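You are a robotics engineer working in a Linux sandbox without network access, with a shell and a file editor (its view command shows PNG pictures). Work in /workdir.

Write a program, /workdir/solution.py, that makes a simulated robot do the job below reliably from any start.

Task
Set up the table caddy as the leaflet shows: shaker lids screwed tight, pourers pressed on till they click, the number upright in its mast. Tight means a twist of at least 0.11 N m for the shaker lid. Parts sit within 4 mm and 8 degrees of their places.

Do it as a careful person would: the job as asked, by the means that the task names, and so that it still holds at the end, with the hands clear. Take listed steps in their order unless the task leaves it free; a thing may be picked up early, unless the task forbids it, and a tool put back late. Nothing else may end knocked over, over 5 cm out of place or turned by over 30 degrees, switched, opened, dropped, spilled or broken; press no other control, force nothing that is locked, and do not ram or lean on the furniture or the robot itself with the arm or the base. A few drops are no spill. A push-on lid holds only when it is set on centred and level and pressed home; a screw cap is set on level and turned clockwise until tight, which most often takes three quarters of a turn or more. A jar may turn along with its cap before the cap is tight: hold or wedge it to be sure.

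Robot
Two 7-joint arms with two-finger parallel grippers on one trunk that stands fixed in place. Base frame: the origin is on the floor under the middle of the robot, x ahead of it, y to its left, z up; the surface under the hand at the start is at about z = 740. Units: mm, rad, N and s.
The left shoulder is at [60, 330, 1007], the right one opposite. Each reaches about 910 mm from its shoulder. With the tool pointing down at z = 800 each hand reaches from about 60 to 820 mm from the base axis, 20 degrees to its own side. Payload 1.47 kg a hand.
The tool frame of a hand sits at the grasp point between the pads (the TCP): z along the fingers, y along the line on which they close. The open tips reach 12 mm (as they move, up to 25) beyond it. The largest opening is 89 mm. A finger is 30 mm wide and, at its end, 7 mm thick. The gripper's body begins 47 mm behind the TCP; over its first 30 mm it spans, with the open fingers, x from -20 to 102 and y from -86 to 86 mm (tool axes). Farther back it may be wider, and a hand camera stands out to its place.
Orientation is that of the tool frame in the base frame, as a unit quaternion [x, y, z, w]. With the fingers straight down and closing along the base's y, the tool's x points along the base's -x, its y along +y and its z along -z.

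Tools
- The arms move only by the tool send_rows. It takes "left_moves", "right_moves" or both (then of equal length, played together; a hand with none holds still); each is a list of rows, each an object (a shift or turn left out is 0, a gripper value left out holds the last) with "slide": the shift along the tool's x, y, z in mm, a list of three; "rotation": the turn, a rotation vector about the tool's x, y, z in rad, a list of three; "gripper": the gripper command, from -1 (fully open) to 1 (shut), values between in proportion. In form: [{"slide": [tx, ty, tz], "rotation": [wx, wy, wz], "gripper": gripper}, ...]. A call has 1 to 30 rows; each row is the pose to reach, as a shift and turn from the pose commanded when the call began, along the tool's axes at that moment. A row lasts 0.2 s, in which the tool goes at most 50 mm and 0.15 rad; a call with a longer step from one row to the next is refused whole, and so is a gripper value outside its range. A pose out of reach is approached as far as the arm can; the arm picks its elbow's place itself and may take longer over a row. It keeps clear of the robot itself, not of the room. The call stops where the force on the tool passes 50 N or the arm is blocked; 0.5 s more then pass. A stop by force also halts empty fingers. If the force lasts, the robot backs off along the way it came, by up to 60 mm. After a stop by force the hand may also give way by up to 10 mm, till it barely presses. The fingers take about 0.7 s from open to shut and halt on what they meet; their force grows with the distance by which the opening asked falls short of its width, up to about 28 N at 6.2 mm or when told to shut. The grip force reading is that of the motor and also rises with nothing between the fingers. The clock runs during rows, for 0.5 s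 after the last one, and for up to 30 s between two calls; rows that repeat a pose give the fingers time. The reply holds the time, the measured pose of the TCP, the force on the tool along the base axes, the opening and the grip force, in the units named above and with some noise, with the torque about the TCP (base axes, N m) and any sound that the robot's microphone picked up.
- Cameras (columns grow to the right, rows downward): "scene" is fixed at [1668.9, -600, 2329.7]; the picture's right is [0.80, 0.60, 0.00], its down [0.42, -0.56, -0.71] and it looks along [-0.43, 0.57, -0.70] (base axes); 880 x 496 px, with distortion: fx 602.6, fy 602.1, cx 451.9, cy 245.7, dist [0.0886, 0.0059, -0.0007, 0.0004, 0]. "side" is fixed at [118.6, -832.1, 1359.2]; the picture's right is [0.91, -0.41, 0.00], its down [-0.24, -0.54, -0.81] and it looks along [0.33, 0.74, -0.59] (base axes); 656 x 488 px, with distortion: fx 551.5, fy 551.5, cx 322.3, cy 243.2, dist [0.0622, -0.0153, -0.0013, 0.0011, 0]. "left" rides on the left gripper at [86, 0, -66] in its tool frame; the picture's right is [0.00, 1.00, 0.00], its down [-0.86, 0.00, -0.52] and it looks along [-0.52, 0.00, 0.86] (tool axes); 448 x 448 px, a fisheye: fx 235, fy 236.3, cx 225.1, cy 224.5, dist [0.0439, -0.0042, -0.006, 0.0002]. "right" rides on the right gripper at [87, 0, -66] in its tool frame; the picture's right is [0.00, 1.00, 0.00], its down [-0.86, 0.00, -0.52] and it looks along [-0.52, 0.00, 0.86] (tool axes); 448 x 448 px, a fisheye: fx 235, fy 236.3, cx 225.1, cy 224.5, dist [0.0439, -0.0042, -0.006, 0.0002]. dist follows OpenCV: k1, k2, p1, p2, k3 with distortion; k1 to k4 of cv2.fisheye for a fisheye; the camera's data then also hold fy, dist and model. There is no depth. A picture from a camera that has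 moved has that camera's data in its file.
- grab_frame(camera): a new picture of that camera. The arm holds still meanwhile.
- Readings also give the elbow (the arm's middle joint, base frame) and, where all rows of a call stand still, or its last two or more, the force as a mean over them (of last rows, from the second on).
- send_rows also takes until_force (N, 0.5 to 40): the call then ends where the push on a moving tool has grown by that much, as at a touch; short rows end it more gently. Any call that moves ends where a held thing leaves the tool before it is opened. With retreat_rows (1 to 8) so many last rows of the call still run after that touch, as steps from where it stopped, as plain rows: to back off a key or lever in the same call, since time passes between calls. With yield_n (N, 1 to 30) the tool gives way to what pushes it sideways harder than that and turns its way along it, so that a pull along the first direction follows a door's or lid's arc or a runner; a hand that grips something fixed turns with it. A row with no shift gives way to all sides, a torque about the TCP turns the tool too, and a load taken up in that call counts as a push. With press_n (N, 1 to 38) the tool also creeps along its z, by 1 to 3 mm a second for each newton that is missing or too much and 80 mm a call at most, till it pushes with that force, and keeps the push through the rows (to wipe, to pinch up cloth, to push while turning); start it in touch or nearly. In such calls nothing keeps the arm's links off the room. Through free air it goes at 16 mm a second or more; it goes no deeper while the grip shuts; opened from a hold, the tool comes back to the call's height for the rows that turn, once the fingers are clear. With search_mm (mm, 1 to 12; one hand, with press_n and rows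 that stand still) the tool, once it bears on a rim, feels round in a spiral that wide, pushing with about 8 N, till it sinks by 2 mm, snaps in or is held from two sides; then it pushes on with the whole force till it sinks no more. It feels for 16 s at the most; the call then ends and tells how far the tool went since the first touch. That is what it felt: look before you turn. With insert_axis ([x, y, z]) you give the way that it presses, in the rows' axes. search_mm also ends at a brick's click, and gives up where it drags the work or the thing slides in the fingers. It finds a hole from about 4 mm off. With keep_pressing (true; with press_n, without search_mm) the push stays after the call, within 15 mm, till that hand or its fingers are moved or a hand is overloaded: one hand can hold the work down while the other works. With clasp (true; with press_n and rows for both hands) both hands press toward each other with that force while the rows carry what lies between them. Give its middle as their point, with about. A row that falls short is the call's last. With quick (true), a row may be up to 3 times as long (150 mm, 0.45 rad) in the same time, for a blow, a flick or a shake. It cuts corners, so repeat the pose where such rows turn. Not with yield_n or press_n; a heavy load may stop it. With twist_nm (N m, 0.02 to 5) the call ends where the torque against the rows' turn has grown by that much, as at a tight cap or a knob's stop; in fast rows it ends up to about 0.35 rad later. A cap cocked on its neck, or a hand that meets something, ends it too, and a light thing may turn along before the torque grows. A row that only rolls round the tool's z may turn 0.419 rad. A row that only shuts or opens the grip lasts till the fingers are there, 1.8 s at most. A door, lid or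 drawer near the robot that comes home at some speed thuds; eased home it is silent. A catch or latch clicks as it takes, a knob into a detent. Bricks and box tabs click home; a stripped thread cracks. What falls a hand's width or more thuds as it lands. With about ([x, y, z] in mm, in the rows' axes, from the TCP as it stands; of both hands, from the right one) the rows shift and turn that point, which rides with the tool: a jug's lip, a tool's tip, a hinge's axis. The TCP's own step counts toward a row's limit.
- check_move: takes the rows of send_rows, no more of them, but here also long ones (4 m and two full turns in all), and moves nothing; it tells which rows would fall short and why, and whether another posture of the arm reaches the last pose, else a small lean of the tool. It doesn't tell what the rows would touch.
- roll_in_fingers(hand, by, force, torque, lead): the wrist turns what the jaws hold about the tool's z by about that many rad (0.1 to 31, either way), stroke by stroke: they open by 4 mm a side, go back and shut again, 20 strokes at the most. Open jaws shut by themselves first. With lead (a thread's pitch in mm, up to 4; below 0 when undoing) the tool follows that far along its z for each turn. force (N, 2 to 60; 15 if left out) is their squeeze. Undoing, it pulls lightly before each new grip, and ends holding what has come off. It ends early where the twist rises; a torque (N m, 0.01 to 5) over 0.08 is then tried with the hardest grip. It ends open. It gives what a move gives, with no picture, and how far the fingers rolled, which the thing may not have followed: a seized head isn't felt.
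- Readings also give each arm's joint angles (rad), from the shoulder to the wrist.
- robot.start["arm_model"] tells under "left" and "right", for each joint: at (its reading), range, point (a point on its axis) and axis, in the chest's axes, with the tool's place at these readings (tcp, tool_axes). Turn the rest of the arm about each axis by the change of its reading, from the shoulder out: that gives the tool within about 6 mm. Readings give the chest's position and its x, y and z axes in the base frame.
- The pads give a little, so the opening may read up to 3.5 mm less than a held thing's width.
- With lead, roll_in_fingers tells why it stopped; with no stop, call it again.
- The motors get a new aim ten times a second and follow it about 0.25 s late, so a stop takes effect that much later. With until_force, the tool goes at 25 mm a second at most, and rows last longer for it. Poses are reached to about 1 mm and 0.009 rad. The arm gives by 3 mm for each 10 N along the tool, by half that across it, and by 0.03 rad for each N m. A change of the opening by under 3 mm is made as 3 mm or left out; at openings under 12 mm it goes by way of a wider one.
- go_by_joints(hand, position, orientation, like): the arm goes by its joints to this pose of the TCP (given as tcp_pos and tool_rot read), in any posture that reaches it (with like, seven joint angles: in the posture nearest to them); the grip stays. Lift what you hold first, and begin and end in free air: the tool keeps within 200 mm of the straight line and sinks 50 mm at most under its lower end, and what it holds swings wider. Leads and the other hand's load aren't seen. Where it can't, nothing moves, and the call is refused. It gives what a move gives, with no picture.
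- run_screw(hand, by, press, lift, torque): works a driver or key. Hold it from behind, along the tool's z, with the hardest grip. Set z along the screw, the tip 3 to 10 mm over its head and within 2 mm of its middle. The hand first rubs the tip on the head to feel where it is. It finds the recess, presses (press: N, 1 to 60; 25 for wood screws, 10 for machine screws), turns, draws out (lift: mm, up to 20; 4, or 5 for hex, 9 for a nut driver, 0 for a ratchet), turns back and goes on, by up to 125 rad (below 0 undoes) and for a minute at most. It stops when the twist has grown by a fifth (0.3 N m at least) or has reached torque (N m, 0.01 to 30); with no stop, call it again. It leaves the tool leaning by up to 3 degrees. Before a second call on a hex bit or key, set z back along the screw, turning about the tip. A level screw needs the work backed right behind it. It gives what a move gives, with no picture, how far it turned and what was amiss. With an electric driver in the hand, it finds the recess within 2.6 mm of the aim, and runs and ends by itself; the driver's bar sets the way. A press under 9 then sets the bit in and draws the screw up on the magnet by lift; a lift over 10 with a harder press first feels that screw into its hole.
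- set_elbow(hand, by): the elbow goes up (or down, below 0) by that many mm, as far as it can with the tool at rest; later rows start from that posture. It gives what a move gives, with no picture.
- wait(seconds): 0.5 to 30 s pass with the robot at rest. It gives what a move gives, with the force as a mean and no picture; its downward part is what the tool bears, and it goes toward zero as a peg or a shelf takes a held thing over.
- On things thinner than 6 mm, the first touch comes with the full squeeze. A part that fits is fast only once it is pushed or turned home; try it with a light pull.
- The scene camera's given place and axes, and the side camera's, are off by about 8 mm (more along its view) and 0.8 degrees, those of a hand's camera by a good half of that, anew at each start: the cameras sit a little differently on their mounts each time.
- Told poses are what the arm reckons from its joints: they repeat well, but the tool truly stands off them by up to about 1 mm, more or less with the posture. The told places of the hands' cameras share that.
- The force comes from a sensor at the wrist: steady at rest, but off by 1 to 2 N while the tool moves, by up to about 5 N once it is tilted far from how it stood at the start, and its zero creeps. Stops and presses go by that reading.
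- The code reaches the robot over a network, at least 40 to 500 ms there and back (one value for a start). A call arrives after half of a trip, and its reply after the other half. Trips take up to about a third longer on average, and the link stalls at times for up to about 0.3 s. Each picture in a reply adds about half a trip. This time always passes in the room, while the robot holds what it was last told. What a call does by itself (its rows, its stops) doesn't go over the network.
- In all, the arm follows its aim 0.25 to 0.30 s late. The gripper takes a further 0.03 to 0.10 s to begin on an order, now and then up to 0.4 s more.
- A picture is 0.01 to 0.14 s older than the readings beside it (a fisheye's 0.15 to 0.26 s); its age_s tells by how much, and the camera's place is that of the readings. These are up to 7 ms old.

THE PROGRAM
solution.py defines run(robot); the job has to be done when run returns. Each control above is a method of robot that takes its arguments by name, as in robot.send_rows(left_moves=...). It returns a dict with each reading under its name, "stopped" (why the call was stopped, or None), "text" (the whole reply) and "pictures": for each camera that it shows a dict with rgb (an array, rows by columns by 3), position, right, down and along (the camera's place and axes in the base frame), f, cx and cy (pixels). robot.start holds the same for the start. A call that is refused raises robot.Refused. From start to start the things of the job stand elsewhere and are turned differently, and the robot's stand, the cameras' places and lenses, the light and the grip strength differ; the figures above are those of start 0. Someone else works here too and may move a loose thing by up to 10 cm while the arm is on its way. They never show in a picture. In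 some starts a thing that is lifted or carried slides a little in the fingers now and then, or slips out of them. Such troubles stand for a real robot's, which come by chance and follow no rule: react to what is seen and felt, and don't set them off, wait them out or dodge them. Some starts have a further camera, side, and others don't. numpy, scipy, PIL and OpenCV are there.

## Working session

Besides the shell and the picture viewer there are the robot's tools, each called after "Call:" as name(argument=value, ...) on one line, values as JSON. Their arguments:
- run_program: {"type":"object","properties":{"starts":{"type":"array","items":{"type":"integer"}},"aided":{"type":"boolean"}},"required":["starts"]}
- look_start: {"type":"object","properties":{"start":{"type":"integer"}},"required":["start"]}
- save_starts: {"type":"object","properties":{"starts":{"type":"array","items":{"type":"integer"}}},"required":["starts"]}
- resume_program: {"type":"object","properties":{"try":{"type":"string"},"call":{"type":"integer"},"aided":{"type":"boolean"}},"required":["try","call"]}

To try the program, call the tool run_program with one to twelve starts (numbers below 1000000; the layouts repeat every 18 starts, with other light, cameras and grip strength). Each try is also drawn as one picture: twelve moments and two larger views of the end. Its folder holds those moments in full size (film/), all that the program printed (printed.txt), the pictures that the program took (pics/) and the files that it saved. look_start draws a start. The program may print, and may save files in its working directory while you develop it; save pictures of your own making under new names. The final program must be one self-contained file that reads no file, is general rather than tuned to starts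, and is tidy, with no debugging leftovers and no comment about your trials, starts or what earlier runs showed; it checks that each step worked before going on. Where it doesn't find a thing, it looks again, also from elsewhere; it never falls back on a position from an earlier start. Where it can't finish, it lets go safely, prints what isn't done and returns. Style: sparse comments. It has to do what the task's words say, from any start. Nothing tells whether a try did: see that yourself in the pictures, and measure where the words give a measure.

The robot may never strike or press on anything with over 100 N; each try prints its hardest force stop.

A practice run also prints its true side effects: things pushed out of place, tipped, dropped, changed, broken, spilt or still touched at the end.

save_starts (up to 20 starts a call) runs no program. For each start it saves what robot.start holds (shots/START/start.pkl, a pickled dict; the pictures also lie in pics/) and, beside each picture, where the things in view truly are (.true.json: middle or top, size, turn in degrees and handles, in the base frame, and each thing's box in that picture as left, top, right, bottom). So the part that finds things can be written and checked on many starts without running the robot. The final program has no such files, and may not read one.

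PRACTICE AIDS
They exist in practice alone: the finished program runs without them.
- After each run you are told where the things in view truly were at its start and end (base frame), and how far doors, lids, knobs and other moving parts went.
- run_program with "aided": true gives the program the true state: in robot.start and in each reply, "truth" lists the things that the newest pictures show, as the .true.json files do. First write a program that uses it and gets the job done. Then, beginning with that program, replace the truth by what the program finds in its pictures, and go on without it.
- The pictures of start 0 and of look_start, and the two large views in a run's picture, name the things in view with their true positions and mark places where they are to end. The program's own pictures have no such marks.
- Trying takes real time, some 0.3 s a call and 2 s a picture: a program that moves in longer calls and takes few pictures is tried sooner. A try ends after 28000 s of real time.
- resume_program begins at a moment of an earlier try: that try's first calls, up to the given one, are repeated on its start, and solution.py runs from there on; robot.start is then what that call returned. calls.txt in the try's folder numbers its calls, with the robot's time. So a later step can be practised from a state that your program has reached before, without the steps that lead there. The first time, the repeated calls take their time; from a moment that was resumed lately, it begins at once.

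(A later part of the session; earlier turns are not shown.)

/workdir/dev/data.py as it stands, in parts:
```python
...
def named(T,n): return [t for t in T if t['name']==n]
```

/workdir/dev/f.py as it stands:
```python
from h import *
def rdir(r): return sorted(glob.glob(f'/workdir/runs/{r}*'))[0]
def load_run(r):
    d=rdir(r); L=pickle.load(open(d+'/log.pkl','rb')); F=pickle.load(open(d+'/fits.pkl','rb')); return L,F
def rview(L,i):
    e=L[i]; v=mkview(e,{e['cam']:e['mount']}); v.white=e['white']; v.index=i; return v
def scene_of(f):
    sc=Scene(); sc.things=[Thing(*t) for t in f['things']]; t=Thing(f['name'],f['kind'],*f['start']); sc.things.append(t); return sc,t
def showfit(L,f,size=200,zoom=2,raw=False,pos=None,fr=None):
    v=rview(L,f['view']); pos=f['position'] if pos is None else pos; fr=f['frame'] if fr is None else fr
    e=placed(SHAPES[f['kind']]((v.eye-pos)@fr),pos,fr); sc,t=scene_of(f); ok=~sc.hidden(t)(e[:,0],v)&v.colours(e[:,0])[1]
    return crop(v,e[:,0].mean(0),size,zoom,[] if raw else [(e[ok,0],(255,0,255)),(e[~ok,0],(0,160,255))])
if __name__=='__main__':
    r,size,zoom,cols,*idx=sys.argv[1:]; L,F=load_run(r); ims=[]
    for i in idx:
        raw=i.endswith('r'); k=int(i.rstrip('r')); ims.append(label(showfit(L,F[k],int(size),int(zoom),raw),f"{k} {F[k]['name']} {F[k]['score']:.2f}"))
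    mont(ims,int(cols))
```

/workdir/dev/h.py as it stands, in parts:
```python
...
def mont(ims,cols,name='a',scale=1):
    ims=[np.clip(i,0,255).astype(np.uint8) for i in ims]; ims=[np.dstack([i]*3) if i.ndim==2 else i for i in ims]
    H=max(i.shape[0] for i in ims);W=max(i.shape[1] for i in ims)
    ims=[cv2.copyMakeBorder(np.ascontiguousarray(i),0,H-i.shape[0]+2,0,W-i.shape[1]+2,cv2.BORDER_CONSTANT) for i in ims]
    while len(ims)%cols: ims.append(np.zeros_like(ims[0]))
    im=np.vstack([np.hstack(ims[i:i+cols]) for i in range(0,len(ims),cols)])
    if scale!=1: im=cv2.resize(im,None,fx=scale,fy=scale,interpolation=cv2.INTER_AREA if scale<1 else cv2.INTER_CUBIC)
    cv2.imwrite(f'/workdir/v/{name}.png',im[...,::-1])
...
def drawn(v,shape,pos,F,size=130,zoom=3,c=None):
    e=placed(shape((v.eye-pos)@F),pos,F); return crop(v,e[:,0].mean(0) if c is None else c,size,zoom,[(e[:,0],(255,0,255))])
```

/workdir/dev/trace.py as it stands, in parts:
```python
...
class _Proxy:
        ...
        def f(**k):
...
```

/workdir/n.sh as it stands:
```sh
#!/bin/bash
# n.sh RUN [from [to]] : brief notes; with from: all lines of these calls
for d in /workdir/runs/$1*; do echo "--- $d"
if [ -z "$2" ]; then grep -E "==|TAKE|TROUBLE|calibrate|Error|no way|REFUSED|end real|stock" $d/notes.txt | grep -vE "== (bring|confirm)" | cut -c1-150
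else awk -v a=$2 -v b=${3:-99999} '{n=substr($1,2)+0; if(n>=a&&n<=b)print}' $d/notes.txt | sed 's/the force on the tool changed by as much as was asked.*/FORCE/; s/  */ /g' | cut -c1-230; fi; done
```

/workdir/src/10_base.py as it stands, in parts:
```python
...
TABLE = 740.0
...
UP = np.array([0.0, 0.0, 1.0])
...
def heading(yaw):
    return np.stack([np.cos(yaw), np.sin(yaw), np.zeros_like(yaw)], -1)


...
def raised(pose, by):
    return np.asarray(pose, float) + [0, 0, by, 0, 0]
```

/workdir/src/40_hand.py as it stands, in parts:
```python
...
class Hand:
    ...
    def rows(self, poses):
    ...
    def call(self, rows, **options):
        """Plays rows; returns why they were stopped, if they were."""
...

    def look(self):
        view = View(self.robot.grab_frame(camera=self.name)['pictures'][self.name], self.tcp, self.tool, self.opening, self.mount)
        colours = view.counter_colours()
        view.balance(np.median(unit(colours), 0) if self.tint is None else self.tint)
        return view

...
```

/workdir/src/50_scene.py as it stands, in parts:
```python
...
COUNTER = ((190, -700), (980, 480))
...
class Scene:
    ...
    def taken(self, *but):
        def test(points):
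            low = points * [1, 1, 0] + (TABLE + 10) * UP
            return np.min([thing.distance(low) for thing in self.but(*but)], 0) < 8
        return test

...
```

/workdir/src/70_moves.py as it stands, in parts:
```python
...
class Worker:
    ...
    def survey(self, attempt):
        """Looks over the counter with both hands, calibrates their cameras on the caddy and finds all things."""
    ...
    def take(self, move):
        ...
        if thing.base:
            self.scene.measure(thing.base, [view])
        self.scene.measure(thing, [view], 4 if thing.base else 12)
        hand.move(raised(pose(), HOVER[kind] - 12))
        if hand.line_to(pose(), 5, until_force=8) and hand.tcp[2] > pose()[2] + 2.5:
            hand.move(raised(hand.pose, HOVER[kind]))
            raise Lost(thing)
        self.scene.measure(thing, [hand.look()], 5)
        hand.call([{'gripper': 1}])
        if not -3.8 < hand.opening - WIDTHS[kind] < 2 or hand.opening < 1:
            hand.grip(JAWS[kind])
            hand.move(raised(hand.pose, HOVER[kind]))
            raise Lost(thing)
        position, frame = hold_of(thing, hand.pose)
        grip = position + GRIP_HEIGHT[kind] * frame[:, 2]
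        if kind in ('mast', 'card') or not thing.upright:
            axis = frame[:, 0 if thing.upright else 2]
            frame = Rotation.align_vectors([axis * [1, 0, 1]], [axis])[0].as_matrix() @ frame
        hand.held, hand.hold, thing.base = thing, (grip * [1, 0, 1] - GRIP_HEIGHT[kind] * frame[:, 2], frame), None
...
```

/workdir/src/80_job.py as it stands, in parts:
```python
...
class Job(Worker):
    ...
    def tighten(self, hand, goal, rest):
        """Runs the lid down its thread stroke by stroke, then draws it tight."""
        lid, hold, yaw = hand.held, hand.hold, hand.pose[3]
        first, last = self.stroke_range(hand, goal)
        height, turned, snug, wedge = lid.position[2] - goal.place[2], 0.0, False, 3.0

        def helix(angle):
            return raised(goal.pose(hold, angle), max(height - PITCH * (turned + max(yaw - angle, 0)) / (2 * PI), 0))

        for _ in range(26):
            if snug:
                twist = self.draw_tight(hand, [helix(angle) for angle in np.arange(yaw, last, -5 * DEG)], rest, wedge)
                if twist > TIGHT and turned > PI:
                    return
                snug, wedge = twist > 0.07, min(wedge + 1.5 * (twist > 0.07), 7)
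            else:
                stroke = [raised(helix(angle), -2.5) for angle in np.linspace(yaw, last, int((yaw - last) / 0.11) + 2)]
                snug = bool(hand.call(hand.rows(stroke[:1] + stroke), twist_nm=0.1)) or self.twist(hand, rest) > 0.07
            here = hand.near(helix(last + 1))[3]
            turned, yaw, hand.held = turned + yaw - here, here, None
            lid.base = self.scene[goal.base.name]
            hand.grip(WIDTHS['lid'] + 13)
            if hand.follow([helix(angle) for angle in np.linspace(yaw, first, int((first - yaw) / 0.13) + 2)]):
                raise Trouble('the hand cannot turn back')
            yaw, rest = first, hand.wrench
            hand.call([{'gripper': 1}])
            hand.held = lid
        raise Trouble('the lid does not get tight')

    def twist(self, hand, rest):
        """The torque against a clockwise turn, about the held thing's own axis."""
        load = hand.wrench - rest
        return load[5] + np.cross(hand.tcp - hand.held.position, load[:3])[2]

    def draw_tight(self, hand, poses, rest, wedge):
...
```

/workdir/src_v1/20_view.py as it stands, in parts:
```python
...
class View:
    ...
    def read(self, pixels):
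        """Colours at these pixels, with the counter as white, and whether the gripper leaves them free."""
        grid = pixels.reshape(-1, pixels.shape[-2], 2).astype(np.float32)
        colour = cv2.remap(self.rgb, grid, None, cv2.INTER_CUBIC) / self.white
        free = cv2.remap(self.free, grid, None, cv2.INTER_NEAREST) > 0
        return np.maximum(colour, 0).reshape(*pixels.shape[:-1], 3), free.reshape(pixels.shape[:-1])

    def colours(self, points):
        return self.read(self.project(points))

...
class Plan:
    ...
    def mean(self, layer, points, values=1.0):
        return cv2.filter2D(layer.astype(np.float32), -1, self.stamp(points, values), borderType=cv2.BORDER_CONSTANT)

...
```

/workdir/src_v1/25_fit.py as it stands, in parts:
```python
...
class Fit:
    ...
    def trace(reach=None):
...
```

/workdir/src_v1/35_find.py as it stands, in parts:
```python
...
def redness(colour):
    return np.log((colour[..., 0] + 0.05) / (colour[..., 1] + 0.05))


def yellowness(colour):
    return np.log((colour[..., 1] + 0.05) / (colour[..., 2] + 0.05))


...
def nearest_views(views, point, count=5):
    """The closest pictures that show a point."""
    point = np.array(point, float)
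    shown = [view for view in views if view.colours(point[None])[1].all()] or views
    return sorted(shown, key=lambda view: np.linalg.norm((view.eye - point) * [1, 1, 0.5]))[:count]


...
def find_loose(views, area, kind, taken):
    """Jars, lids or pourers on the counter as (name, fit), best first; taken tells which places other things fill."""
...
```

```bash
cd /workdir && for s in 0 1 3; do n=$(grep -m1 "== tighten" runs/024_start$s/notes.txt | sed -E 's/^\[([0-9]+).*/\1/'); ./n.sh 024_start$s $((n-2)) $((n+17)) | cut -c1-190; done
```

```text
--- /workdir/runs/024_start0
[149 293s] look 27
[149 293s] fit 34 lid v 27 (6, 0, 10, 0, 0, 0) score 0.58 seen 0.76 d [ 3.1 -0. 2.2] err [0.7 0.1 1.1] tilt 0.2/0
[149 293s] fit 35 lid v 27 (1.5, 2, 1.5, 0, 0.0, 0) score 0.64 seen 0.77 d [ 3. -0.4 2.1] err [ 0.7 -0.4 1. ] tilt 0.2/0
[149 293s] fit 36 lid v 27 (6, 0, 10, 0, 8, 0) score 0.58 seen 0.76 d [ 3.2 -0. 2.3] err [0.8 0.1 1.2] tilt 0.2/0
[149 293s] fit 37 lid v 27 (1.5, 2, 1.5, 0, 2.0, 0) score 0.64 seen 0.77 d [ 3.1 -0.5 2.2] err [ 0.8 -0.4 1.1] tilt 0.1/0
[149 293s] fit 38 caddy v 27 (12, 12, 0, 0, 0, 4) score 0.70 seen 0.48 d [0.8 0.5 0. ] err [ 0.5 -0.9 0. ] tilt 0.0/0
[149 293s] fit 39 cheese v 27 (5, 5, 0, 0, 0, 0) score 0.55 seen 1.00 d [-0.6 -0.5 0. ] err [ 0.8 -0.4 0. ] tilt 0.0/0
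[149 293s] fit 40 cheese v 27 (1.5, 1.5, 2, 0, 0, 0) score 0.58 seen 1.00 d [0.5 0.1 1.6] err [ 1.3 -0.3 1.6] tilt 0.0/0
[150 296s] > r 5 [421.5 -82.4 857.4] 20.1 -7.9 F [-0.4, 0.0, -0.4] Tz 0.02 w 46.5 j67 [1.014, -0.059] 
[151 299s] > r 17 {'until_force': 4} [421.1 -82.6 841.5] 20.1 -7.9 F [-0.4, 0.0, 0.0] Tz 0.02 w 46.5 j67 [0.983, -0.093] FORCE
[151 299s] == tighten right 
[152 301s] > r 14 {'twist_nm': 0.1} [421.1 -82.1 841.6] 20.1 -7.9 F [0.1, 0.1, -0.5] Tz 0.01 w 46.5 j67 [0.983, -0.089] the torque grew by the amount asked; the commanded pose is 
[153 302s] > r 1 {'g': -0.34} [421.1 -82.1 841.6] 20.1 -7.9 F [-0.2, 0.0, -0.4] Tz 0.01 w 59.6 j67 [0.983, -0.089] 
[154 304s] > r 5 [421.5 -82.6 841.5] 29.7 -7.8 F [-0.2, 0.1, -0.5] Tz 0.01 w 59.6 j67 [0.976, -0.227] 
[155 306s] > r 1 {'g': 1} [421.6 -82.7 841.5] 30.2 -7.8 F [-0.2, 0.0, -0.2] Tz 0.02 w 46.7 j67 [0.976, -0.232] 
[155 306s] == draw_tight right 
[156 307s] > r 3 [422.1 -82.5 841.5] 30.2 -8.0 F [-2.6, -1.8, 7.0] Tz 0.0 w 46.7 j67 [0.979, -0.234] 
[156 307s] twist 1.224
[157 309s] > r 1 {'g': -0.34} [422. -82.6 841.5] 30.2 -7.8 F [-0.4, 0.0, -0.3] Tz 0.01 w 60.0 j67 [0.976, -0.234] 
[158 310s] > r 4 [422. -82.6 841.5] 30.2 -7.8 F [-0.1, -0.2, 0.1] Tz 0.01 w 60.0 j67 [0.976, -0.234] 
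[159 312s] > r 1 {'g': 1} [422. -82.5 841.6] 30.2 -7.8 F [-0.3, -0.4, 0.1] Tz 0.01 w 46.7 j67 [0.976, -0.234] 
[159 312s] == draw_tight right 
[160 314s] > r 3 [422.3 -82.4 841.6] 30.2 -7.8 F [-2.3, -1.2, 7.1] Tz 0.01 w 46.7 j67 [0.979, -0.236] 
[160 314s] twist 1.157
[161 316s] > r 1 {'g': -0.34} [422.2 -82.4 841.6] 30.2 -7.8 F [-0.2, -0.3, 0.1] Tz 0.0 w 60.0 j67 [0.976, -0.236] 
[162 317s] > r 4 [422.2 -82.4 841.7] 30.2 -7.8 F [-0.2, -0.3, -0.2] Tz 0.0 w 60.0 j67 [0.976, -0.236] 
[163 319s] > r 1 {'g': 1} [421.7 -82.8 841.8] 30.2 -7.8 F [0.2, 0.2, -0.2] Tz 0.0 w 46.7 j67 [0.974, -0.234] 
[163 319s] == draw_tight right 
[164 321s] > r 3 [422. -82.6 841.7] 30.2 -7.8 F [-2.5, -1.1, 7.4] Tz 0.0 w 46.7 j67 [0.977, -0.236] 
[164 321s] twist 0.877
[165 323s] > r 1 {'g': -0.34} [421.9 -82.7 841.7] 30.2 -7.8 F [-0.3, -0.1, -0.4] Tz 0.01 w 60.0 j67 [0.974, -0.236] 
[166 324s] > r 4 [421.9 -82.7 841.7] 30.2 -7.8 F [-0.1, 0.0, -0.5] Tz 0.0 w 60.0 j67 [0.974, -0.236] 
[167 326s] > r 1 {'g': 1} [421.9 -82.7 841.8] 30.2 -7.8 F [-0.3, 0.1, -0.4] Tz 0.0 w 46.7 j67 [0.974, -0.236] 
[167 326s] == draw_tight right 
[168 328s] > r 3 [422.2 -82.5 841.8] 30.2 -8.0 F [-2.8, -1.4, 7.4] Tz -0.01 w 46.7 j67 [0.977, -0.237] 
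[168 328s] twist 1.049
--- /workdir/runs/024_start1
[148 233s] look 27
[148 233s] fit 34 lid v 27 (6, 0, 10, 0, 0, 0) score 0.75 seen 0.77 d [1.2 0. 0.8] err [-0.2 0.5 0.9] tilt 0.1/0
[148 233s] fit 35 lid v 27 (1.5, 2, 1.5, 0, 0.0, 0) score 0.83 seen 0.77 d [ 1. -0.3 0.7] err [0.2 0.6 0.8] tilt 0.1/0
[148 233s] fit 36 lid v 27 (6, 0, 10, 0, 8, 0) score 0.75 seen 0.76 d [ 1.3 -0. 0.8] err [-0.2 0.6 0.9] tilt 0.2/0
[148 233s] fit 37 lid v 27 (1.5, 2, 1.5, 0, 2.0, 0) score 0.83 seen 0.77 d [ 1.1 -0.3 0.7] err [0.2 0.6 0.8] tilt 0.2/0
[148 233s] fit 38 caddy v 27 (12, 12, 0, 0, 0, 4) score 0.82 seen 0.37 d [ 0.1 -0.3 0. ] err [0.8 0.4 0. ] tilt 0.0/0
[148 233s] fit 39 cheese v 27 (5, 5, 0, 0, 0, 0) score 0.62 seen 1.00 d [0.1 0.6 0. ] err [0.6 0.4 0. ] tilt 0.0/0
[148 233s] fit 40 cheese v 27 (1.5, 1.5, 2, 0, 0, 0) score 0.67 seen 1.00 d [-0.2 0.3 1.1] err [0.5 0.6 1.1] tilt 0.0/0
[149 235s] > r 5 [595.3 30.2 855.7] 119.7 0.1 F [0.0, 0.0, 0.2] Tz -0.01 w 46.7 j67 [1.08, -1.445] 
[150 238s] > r 17 {'until_force': 4} [595.7 30.4 840.3] 119.7 0.1 F [0.7, 0.4, 0.5] Tz -0.01 w 46.7 j67 [1.044, -1.457] FORCE
[150 238s] == tighten right 
[151 242s] > r 15 {'twist_nm': 0.1} [595.4 32.8 839.2] 39.6 -0.3 F [-1.3, -1.0, 4.9] Tz 0.01 w 46.7 j67 [1.059, -0.155] 
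[151 242s] twist 0.510
[152 244s] > r 1 {'g': -0.34} [595.4 32.8 839.3] 39.6 -0.3 F [0.4, 0.1, 0.6] Tz -0.01 w 59.7 j67 [1.061, -0.155] 
[153 248s] > r 16 [595.7 31.2 838.6] 129.4 0.0 F [0.2, -0.2, 0.3] Tz -0.01 w 59.7 j67 [1.061, -1.593] 
[154 249s] > r 1 {'g': 1} [595.8 31.3 838.7] 129.4 0.0 F [0.2, 0.1, 0.4] Tz -0.01 w 46.4 j67 [1.063, -1.593] 
[154 249s] == draw_tight right 
[155 250s] > r 3 [595.9 31.4 838.6] 129.4 -0.0 F [-0.2, -0.2, 3.1] Tz -0.01 w 46.4 j67 [1.066, -1.593] 
[155 250s] twist -0.367
[156 252s] > r 3 [596.1 31.6 838.5] 129.4 0.0 F [-1.4, -1.1, 6.1] Tz -0.02 w 46.4 j67 [1.068, -1.593] 
[156 252s] twist -1.540
[157 253s] > r 3 [596.3 31.8 838.6] 129.4 0.0 F [-2.2, -0.7, 6.6] Tz -0.03 w 46.4 j67 [1.07, -1.593] 
[157 253s] twist -1.974
[158 254s] > r 3 [596.6 31.9 838.4] 124.8 -0.0 F [-3.4, -1.6, 7.7] Tz 0.01 w 46.4 j67 [1.065, -1.52] 
[158 254s] twist -3.392
[159 255s] > r 3 [596.6 31.8 838.4] 119.7 0.1 F [-3.2, -1.0, 7.8] Tz 0.01 w 46.4 j67 [1.061, -1.438] 
[159 255s] twist -2.573
[160 256s] > r 3 [596.5 31.7 838.3] 114.8 0.2 F [-3.2, -0.9, 7.5] Tz 0.01 w 46.4 j67 [1.059, -1.36] 
[160 256s] twist -3.238
[161 257s] > r 3 [596.3 31.5 838.2] 110.0 0.3 F [-1.4, 0.3, 6.8] Tz 0.01 w 46.4 j67 [1.052, -1.281] 
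[161 257s] twist -1.754
[162 259s] > r 3 [596.5 31.5 838.2] 105.0 0.3 F [-3.6, -0.9, 7.4] Tz 0.02 w 46.4 j67 [1.054, -1.204] 
[162 259s] twist -3.563
[163 260s] > r 3 [596.3 31.5 838.1] 99.8 0.2 F [-3.2, -1.4, 7.7] Tz -0.01 w 46.4 j67 [1.052, -1.117] 
[163 260s] twist -2.465
[164 261s] > r 3 [596.2 31.4 838.1] 94.9 0.3 F [-1.7, -0.1, 6.3] Tz 0.01 w 46.4 j67 [1.047, -1.04] 
[164 261s] twist -1.901
[165 262s] > r 3 [596.4 31.5 837.8] 89.7 0.2 F [-3.4, -1.3, 7.6] Tz 0.0 w 46.4 j67 [1.051, -0.955] 
[165 262s] twist -3.115
[166 263s] > r 3 [596.3 31.3 837.8] 84.9 0.4 F [-2.1, 0.5, 6.7] Tz 0.01 w 46.4 j67 [1.044, -0.892] 
[166 263s] twist -2.260
[167 264s] > r 3 [596.3 31.4 837.7] 80.0 0.3 F [-3.3, -1.8, 7.7] Tz 0.01 w 46.4 j67 [1.045, -0.812] 
[167 264s] twist -2.611
--- /workdir/runs/024_start3
[151 272s] look 28
[151 272s] fit 41 lid v 28 (6, 0, 10, 0, 0, 0) score 0.70 seen 0.79 d [0.5 0. 0.1] err [ 0.2 -0.3 1.1] tilt 0.4/1
[151 272s] fit 42 lid v 28 (1.5, 2, 1.5, 0, 0.0, 0) score 0.80 seen 0.80 d [ 0.6 -0.4 0.2] err [-0.1 -0.6 1.2] tilt 0.4/1
[151 272s] fit 43 lid v 28 (6, 0, 10, 0, 8, 0) score 0.70 seen 0.80 d [ 0.2 0. -0.1] err [ 0.1 -0.1 0.9] tilt 0.8/1
[151 272s] fit 44 lid v 28 (1.5, 2, 1.5, 0, 2.0, 0) score 0.81 seen 0.80 d [ 0.3 -0.4 0.1] err [-0.2 -0.5 1.1] tilt 0.7/1
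[151 272s] fit 45 caddy v 28 (12, 12, 0, 0, 0, 4) score 0.71 seen 0.35 d [ 0. -0. 0.] err [-0.3 0.2 0. ] tilt 0.0/0
[151 272s] fit 46 cheese v 28 (5, 5, 0, 0, 0, 0) score 0.62 seen 1.00 d [0.1 0. 0. ] err [-0.5 0.8 -0. ] tilt 0.0/0
[151 272s] fit 47 cheese v 28 (1.5, 1.5, 2, 0, 0, 0) score 0.62 seen 1.00 d [ 0. -0. 0.5] err [-0.5 0.7 0.5] tilt 0.0/0
[152 274s] > l 5 [ 531.3 -117. 860.6] -59.9 16.1 F [-0.4, 0.0, 0.4] Tz 0.02 w 46.8 j67 [0.726, 0.058] 
[153 278s] > l 17 {'until_force': 4} [ 531.3 -117.1 845.7] -59.8 16.2 F [-0.1, -0.5, 0.8] Tz 0.05 w 46.8 j67 [0.696, 0.068] FORCE
[153 278s] == tighten left 
[154 282s] > l 15 {'twist_nm': 0.1} [ 530. -117. 844.8] -139.8 16.2 F [-0.3, 0.0, 3.8] Tz 0.03 w 46.8 j67 [1.264, -1.429] 
[154 282s] twist -0.407
[155 284s] > l 1 {'g': -0.34} [ 529.9 -116.9 844.8] -139.8 16.2 F [-0.1, -0.1, 0.2] Tz 0.02 w 59.5 j67 [1.262, -1.429] 
[156 288s] > l 16 [ 531.8 -116.1 845.5] -49.8 16.0 F [-0.6, -0.1, 0.6] Tz 0.04 w 59.5 j67 [0.677, 0.26] 
[157 290s] > l 1 {'g': 1} [ 531.6 -116.3 845.5] -49.8 16.0 F [-0.5, -0.4, 0.6] Tz 0.04 w 46.8 j67 [0.677, 0.26] 
[158 294s] > l 17 {'twist_nm': 0.1} [ 531.1 -116.8 844.5] -139.4 15.8 F [1.4, 0.3, 4.6] Tz 0.02 w 46.8 j67 [1.248, -1.428] 
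[158 294s] twist 1.731
[159 296s] > l 1 {'g': -0.34} [ 531. -116.7 844.4] -139.5 15.8 F [-0.1, 0.0, 0.6] Tz 0.02 w 59.5 j67 [1.246, -1.428] 
[160 300s] > l 16 [ 532. -116.6 843.6] -49.9 16.0 F [-0.4, -0.1, 0.6] Tz 0.04 w 59.5 j67 [0.668, 0.25] 
[161 302s] > l 1 {'g': 1} [ 532. -116.5 843.5] -49.9 16.0 F [-0.1, -0.2, 0.6] Tz 0.03 w 46.8 j67 [0.668, 0.25] 
[161 302s] == draw_tight left 
[162 303s] > l 3 [ 532.1 -116.6 843.5] -49.9 16.0 F [-1.2, 0.7, 3.6] Tz 0.04 w 46.8 j67 [0.668, 0.25] 
[162 303s] twist 0.471
[163 304s] > l 1 {'g': -0.34} [ 531.4 -115.7 841.4] -49.9 16.0 F [-0.3, -0.4, 1.2] Tz 0.02 w 60.0 j67 [0.661, 0.251] 
[164 306s] > l 4 [ 531.6 -115.6 843.7] -49.9 16.0 F [-0.5, -0.2, 0.6] Tz 0.03 w 60.0 j67 [0.667, 0.248] 
[165 308s] > l 1 {'g': 1} [ 531.5 -115.6 843.7] -49.9 16.0 F [-0.5, -0.1, 0.5] Tz 0.03 w 46.8 j67 [0.667, 0.25] 
[165 308s] == draw_tight left 
[166 309s] > l 3 [ 531.6 -115.7 843.7] -49.9 16.0 F [-1.2, 0.8, 3.4] Tz 0.03 w 46.8 j67 [0.667, 0.25] 
[166 309s] twist 0.603
[167 311s] > l 1 {'g': -0.34} [ 531.4 -115.8 841.6] -49.9 16.0 F [-0.7, 0.0, 0.3] Tz 0.04 w 60.0 j67 [0.661, 0.251] 
[168 312s] > l 4 [ 531.6 -115.8 843.4] -49.9 16.0 F [-0.3, 0.0, 0.6] Tz 0.03 w 60.0 j67 [0.667, 0.25] 
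[169 314s] > l 1 {'g': 1} [ 531.5 -115.8 843.5] -49.9 16.0 F [-0.3, 0.2, 0.7] Tz 0.03 w 46.8 j67 [0.665, 0.25] 
[169 314s] == draw_tight left 
[170 315s] > l 3 [ 531.6 -115.9 843.4] -49.8 16.2 F [-1.4, 1.1, 3.6] Tz 0.03 w 46.8 j67 [0.667, 0.25] 
[170 315s] twist 0.535
```

```bash
cd /workdir && cat > dev/ed.py <<'E'
def sub(p,a,b,new):
    p='/workdir/'+p; s=open(p).read(); i=s.index(a); j=s.index(b,i) if b else len(s); open(p,'w').write(s[:i]+new+s[j:])
def rep(p,a,b):
    p='/workdir/'+p; s=open(p).read(); assert s.count(a)==1,(p,a,s.count(a)); open(p,'w').write(s.replace(a,b))
B,V,FI,MO,FD,H,S,P,M,J,T='src/10_base.py src/20_view.py src/25_fit.py src/30_models.py src/35_find.py src/40_hand.py src/50_scene.py src/60_plan.py src/70_moves.py src/80_job.py dev/trace.py'.split()
E
cd dev && python3 - <<'E'
from ed import *
rep(J,"load[:3])[2]\n","load[:3])[2] / 1000\n")
rep(J,"hand.call(hand.rows(stroke[:1] + stroke), twist_nm=0.1)","hand.call(hand.rows(stroke[1:]), twist_nm=0.1)")
rep(J,"        for _ in range(26):\n            if snug:","        for _ in range(26):\n            hand.call([{'gripper': 1}] + hand.rows([raised(helix(yaw), -2.5)] * 2))\n            hand.held = lid\n            if snug:")
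rep(J,"            hand.call([{'gripper': 1}])\n            hand.held = lid\n        raise","        raise")
rep(H,"    def look(self):\n","    def look(self):\n        if np.linalg.norm(self.aim[0] - self.tcp) > 1.2:\n            self.aim = self.tcp, self.tool\n")
E
cd .. ; ./n.sh 024 | grep -v draw_tight | sed -n '/tight/,$p' | grep -E "TROUBLE|stock|---|== " | cut -c1-110; grep -E "fit" runs/024_start1/notes.txt | tail -9 | cut -c1-150;  grep -E "fit" runs/024_start0/notes.txt | tail -12 | cut -c1-150
```

```text
[151 299s] == tighten right  
[256 479s] TROUBLE Trouble the lid does not get tight
[256 479s] == recover
[315 572s] stock [] [('caddy', [350.0, -104.0, 740.0]), ('leaflet', [599.0, 27.0, 740.0]), ('holder', [499.0, 
[315 572s] == screw_lid cheese
[353 654s] TROUBLE Trouble the lid does not sit on the neck
[353 654s] == recover
[353 654s] == put_down right  
[421 763s] stock ['oil'] [('caddy', [350.0, -104.0, 740.0]), ('leaflet', [598.0, 50.0, 740.0]), ('holder', [49
[421 763s] TROUBLE Trouble not found: oil
[421 763s] == recover
[476 868s] stock [] [('caddy', [350.0, -104.0, 740.0]), ('leaflet', [599.0, 26.0, 740.0]), ('holder', [499.0, 
[476 868s] == screw_lid cheese
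[493 917s] TROUBLE Lost the cheese is not where it was
--- /workdir/runs/024_start1
[0 0s] == recover
[56 72s] stock [] [('caddy', [630.0, -37.0, 740.0]), ('leaflet', [805.0, 18.0, 740.0]), ('holder', [707.0, -30
[56 72s] == seat_jar cheese
[78 126s] == seat_jar chili
[104 167s] == seat_jar herbs
[127 202s] == screw_lid cheese
[150 238s] == tighten right  
[501 788s] TROUBLE Trouble the lid does not get tight
[501 788s] == recover
[561 864s] stock ['lid'] [('caddy', [632.0, -37.0, 740.0]), ('leaflet', [806.0, 18.0, 740.0]), ('holder', [707
[561 864s] TROUBLE Trouble not found: lid
[561 864s] == recover
[616 950s] stock ['lid'] [('caddy', [632.0, -37.0, 740.0]), ('leaflet', [806.0, 19.0, 740.0]), ('holder', [707
[616 950s] TROUBLE Trouble not found: lid
[616 950s] == recover
[671 1036s] stock ['lid'] [('caddy', [631.0, -37.0, 740.0]), ('leaflet', [805.0, 18.0, 740.0]), ('holder', [70
[671 1036s] TROUBLE Trouble not found: lid
--- /workdir/runs/024_start3
[0 0s] == recover
[56 86s] stock [] [('caddy', [497.0, -48.0, 740.0]), ('leaflet', [592.0, 18.0, 740.0]), ('holder', [503.0, -26
[56 86s] == seat_jar cheese
[78 148s] == seat_jar chili
[100 184s] == seat_jar herbs
[123 224s] == screw_lid cheese
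[153 278s] == tighten left  
[258 456s] TROUBLE Trouble the lid does not get tight
[258 456s] == recover
[315 536s] stock [] [('caddy', [497.0, -48.0, 740.0]), ('leaflet', [592.0, 19.0, 740.0]), ('holder', [503.0, -
[315 536s] == screw_lid cheese
[350 616s] TROUBLE Trouble the lid does not sit on the neck
[350 616s] == recover
[350 616s] == put_down right  
[418 718s] stock [] [('caddy', [497.0, -48.0, 740.0]), ('leaflet', [592.0, 19.0, 740.0]), ('holder', [503.0, -
[418 718s] == screw_lid cheese
[454 800s] TROUBLE Trouble the lid does not sit on the neck
[454 800s] == recover
[454 800s] == put_down right  
[520 899s] stock [] [('caddy', [497.0, -48.0, 740.0]), ('leaflet', [592.0, 19.0, 740.0]), ('holder', [504.0, -
[520 899s] == screw_lid cheese
[556 982s] TROUBLE Trouble the lid does not sit on the neck
[616 950s]   fit 47 card v 50 (4, 4, 0, 0, 0, 4) score 0.65 seen 2.64 d [ 0.6 -0.1  0. ] err [ 0.4 -0.3  0. ] tilt 0.0/0
[616 950s]   fit 48 cheese v 43 (4, 4, 0, 0, 0, 0) score 0.32 seen 4.00 d [ 4.2 -4.   0. ] err [ 6.5 -3.1  0. ] tilt 0.0/0
[616 950s]   fit 49 chili v 44 (4, 4, 0, 0, 0, 0) score 0.53 seen 4.00 d [0.9 1.4 0. ] err [ 1.5 -0.3  0. ] tilt 0.0/0
[616 950s]   fit 50 herbs v 48 (4, 4, 0, 0, 0, 0) score 0.51 seen 4.00 d [ 1.8 -0.1  0. ] err [ 0.8 -0.8  0. ] tilt 0.0/0
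[671 1036s]   fit 51 mast v 66 (4, 4, 0, 0, 0, 4) score 0.71 seen 3.62 d [-0.1 -0.4  0. ] err [ 0.8 -0.   0.5] tilt 0.0/0
[671 1036s]   fit 52 card v 63 (4, 4, 0, 0, 0, 4) score 0.65 seen 2.64 d [ 0.2 -0.1  0. ] err [ 0.4 -0.3  0. ] tilt 0.0/0
[671 1036s]   fit 53 cheese v 56 (4, 4, 0, 0, 0, 0) score 0.40 seen 4.00 d [-0.7 -2.1  0. ] err [ 1.4 -1.3  0. ] tilt 0.0/0
[671 1036s]   fit 54 chili v 57 (4, 4, 0, 0, 0, 0) score 0.53 seen 4.00 d [0.2 1.6 0. ] err [ 0.6 -0.2  0. ] tilt 0.0/0
[671 1036s]   fit 55 herbs v 62 (4, 4, 0, 0, 0, 0) score 0.52 seen 4.00 d [1.4 0.2 0. ] err [ 0.3 -0.6  0. ] tilt 0.0/0
[476 868s]   fit 80 card v 70 (4, 4, 0, 0, 0, 4) score 0.59 seen 2.64 d [0.3 0.  0. ] err [ 0.8 -0.2  0. ] tilt 0.0/0
[476 868s]   fit 81 chili v 69 (4, 4, 0, 0, 0, 0) score 0.52 seen 4.00 d [0.2 1.5 0. ] err [ 0.2 -0.1  0. ] tilt 0.0/0
[476 868s]   fit 82 herbs v 64 (4, 4, 0, 0, 0, 0) score 0.66 seen 3.98 d [0.5 0.  0. ] err [ 0.4 -0.2  0. ] tilt 0.0/0
[476 868s]   fit 83 lid v 69 (4, 4, 0, 0, 0, 4) score 0.75 seen 4.00 d [-0.9 -0.7  0. ] err [ 0.6 -0.2  1.4] tilt 0.2/0
[483 900s]   fit 84 lid v 74 (12, 12, 0, 0, 0, 6) score 0.81 seen 1.00 d [-0.2 -2.2  0. ] err [ 0.1 -1.5  0. ] tilt 0.0/0
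[486 905s]   fit 85 lid v 75 (5, 5, 0, 0, 0, 6) score 0.76 seen 0.99 d [-0.4 -0.4  0. ] err [-0.3 -1.8  0. ] tilt 0.0/0
[493 917s]   fit 86 lid v 76 (6, 0, 10, 0, 0, 0) score 0.68 seen 0.76 d [2.6 0.  2. ] err [0.7 0.2 1.1] tilt 0.1/0
[493 917s]   fit 87 lid v 76 (1.5, 2, 1.5, 0, 0.0, 0) score 0.77 seen 0.77 d [ 2.4 -0.4  1.7] err [ 0.6 -0.2  0.8] tilt 0.1/0
[493 917s]   fit 88 lid v 76 (6, 0, 10, 0, 8, 0) score 0.68 seen 0.76 d [ 2.8 -0.   2.1] err [0.8 0.3 1.2] tilt 0.3/0
[493 917s]   fit 89 lid v 76 (1.5, 2, 1.5, 0, 2.0, 0) score 0.78 seen 0.77 d [ 2.6 -0.4  1.8] err [ 0.7 -0.2  0.9] tilt 0.4/0
[493 917s]   fit 90 caddy v 76 (12, 12, 0, 0, 0, 4) score 0.73 seen 0.38 d [ 0.3 -0.4  0. ] err [ 0.5 -0.5  0. ] tilt 0.0/0
[493 917s]   fit 91 cheese v 76 (5, 5, 0, 0, 0, 0) score 0.00 seen 0.00 d [-5.  -3.5  0. ] err [-4.2 -3.9 -0. ] tilt 0.0/0
```

```bash
cd /workdir && ./n.sh 024_start1 561 561 | cut -c1-150 | grep fit; cd dev && cat > e17.py <<'E'
from f import *
np.set_printoptions(precision=2,suppress=True,linewidth=200)
L,F=load_run('024_start0')
k=[i for i,f in enumerate(F) if len(f['views'])>1]; print([(i,F[i]['views']) for i in k if F[i]['kind']=='mast'])
print([i for i,e in enumerate(L) if e['tag'] in('recover','bring') and e['state'][e['cam']+'_tcp_pos'][2]>1055])
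E
python3 e17.py
```

```text
[561 864s] fit 41 mast v 40 (4, 4, 0, 0, 0, 4) score 0.71 seen 3.49 d [ 0.2 -0.3 0. ] err [0.8 0.3 0.5] tilt 0.0/0
[561 864s] fit 42 card v 40 (4, 4, 0, 0, 0, 4) score 0.66 seen 2.63 d [0.6 0.5 0. ] err [0.5 0.4 0. ] tilt 0.0/0
[561 864s] fit 43 chili v 30 (4, 4, 0, 0, 0, 0) score 0.50 seen 4.00 d [0.9 1.3 0. ] err [ 1.4 -0.5 0. ] tilt 0.0/0
[561 864s] fit 44 herbs v 37 (4, 4, 0, 0, 0, 0) score 0.49 seen 4.00 d [2.1 0.2 0. ] err [ 1. -0.5 0. ] tilt 0.0/0
[561 864s] fit 45 lid v 31 (4, 4, 0, 0, 0, 4) score 0.70 seen 3.90 d [-5.5 -3.4 0. ] err [ 1.4 -0.3 -1.1] tilt 0.4/0
[(0, [10, 1, 11, 7]), (41, [38, 35, 39, 36]), (74, [58, 59, 57, 56]), (79, [71, 62, 72, 68])]
[0, 28, 48, 61]
```

```bash
cd /workdir/dev && cat > e17.py <<'E'
from f import *
np.set_printoptions(precision=2,suppress=True,linewidth=200)
L,F=load_run('024_start0')
vs=[rview(L,i) for i in range(49,61)]; sc,t=scene_of(F[74]); ims=[]
for n,f in find_loose(vs,COUNTER,'cruet',sc.taken()): print(n,f.position,round(f.score,2))
c=np.array([370,25,740.])
for v in nearest_views(vs,c+66*UP,4): ims.append(drawn(v,cruet_shape,c,np.eye(3),90,3))
mont(ims,4)
print([(t.name,t.position.round()) for t in sc.things])
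E
python3 e17.py
```

```text
None [370.55  25.   740.  ] 0.59
vinegar [510.16  -9.05 740.  ] 0.54
None [357.47 472.54 740.  ] 0.27
None [579.03 -65.54 740.  ] 0.26
None [502.2  451.52 740.  ] 0.23
None [442.59 393.24 740.  ] 0.22
None [403.   412.28 740.  ] 0.19
[('caddy', array([ 350., -104.,  740.])), ('leaflet', array([598.,  50., 740.])), ('holder', array([ 499., -290.,  740.])), ('card', array([ 494., -330.,  745.])), ('chili', array([356., -69., 748.])), ('herbs', array([289., -58., 748.])), ('cheese', array([424., -81., 748.])), ('lid', array([426., -80., 817.])), ('mast', array([ 503., -246.,  745.]))]
```

View /workdir/v/a.png

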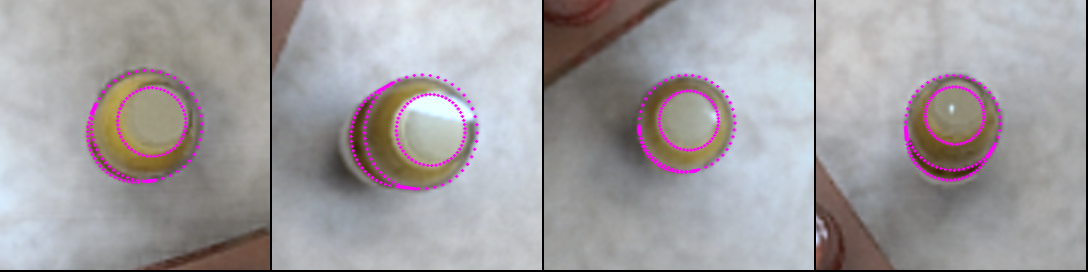

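```bash
cd /workdir/dev && cat > e18.py <<'E'
from f import *
np.set_printoptions(precision=2,suppress=True,linewidth=200)
def colour(views,foot,kind):
    radius,heights={'shaker':(24,(26,29,43,46)),'cruet':(21,(37,40,61,64))}[kind]
    middle=foot+np.mean(heights)*UP
    shown=[v for v in views if v.colours(middle[None])[1].all()] or views
    shown.sort(key=lambda v:-np.hypot(*(v.eye-middle)[:2])/np.linalg.norm(v.eye-middle)**2)
    S=[]
    for v in shown[:5]:
        a=np.arctan2(*(v.eye-foot)[1::-1])+np.linspace(-.7,.7,9)
        c,free=v.colours((foot+radius*heading(a)+np.array(heights)[:,None,None]*UP).reshape(-1,3)); S.append(c[free])
    return np.median(np.vstack(S),0)
R={}
for s in STARTS:
    vs,T=survey(s)
    for n in('cheese shaker','chili shaker','herb shaker','oil cruet','vinegar cruet'):
        t=named(T,n)[0]; c=colour(vs,np.array([*t['centre'][:2],TABLE]),n.split()[1]); R.setdefault(n,[]).append([redness(c),yellowness(c),c.mean()])
for n,r in R.items(): r=np.array(r); print(n,r.min(0),np.median(r,0),r.max(0))
R={}
for r in('023_start0','023_start1','023_start2','024_start3'):
    L,F=load_run(r)
    for f in F:
        if f['kind'] in('shaker','cruet') and f['span'][0] in(12,5) and f['position'][2]<741 and f['span'][2]==0:
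            c=colour([rview(L,f['view'])],f['position'],f['kind']); R.setdefault(f['name'],[]).append([redness(c),yellowness(c),c.mean()])
for n,r in R.items(): r=np.array(r); print(n,len(r),r.min(0),np.median(r,0),r.max(0))
E
python3 e18.py
```

```text
cheese shaker [0.   0.02 0.65] [0.03 0.08 0.72] [0.06 0.11 0.84]
chili shaker [0.7  0.08 0.26] [0.92 0.16 0.32] [1.1  0.3  0.38]
herb shaker [-0.58  0.35  0.23] [-0.49  0.43  0.29] [-0.34  0.54  0.38]
oil cruet [0.13 0.96 0.47] [0.17 1.16 0.52] [0.2  1.28 0.7 ]
vinegar cruet [0.41 0.1  0.17] [0.55 0.17 0.22] [0.61 0.26 0.27]
cheese 8 [ 0.01 -0.    0.45] [0.04 0.06 0.65] [0.12 0.13 1.04]
chili 8 [1.1  0.09 0.28] [1.19 0.13 0.34] [1.25 0.21 0.42]
herbs 8 [-0.78  0.42  0.23] [-0.61  0.5   0.26] [-0.44  0.52  0.51]
oil 4 [0.14 0.94 0.34] [0.19 1.34 0.51] [0.23 1.58 0.68]
vinegar 4 [0.4  0.07 0.16] [0.48 0.13 0.19] [0.57 0.19 0.21]
```

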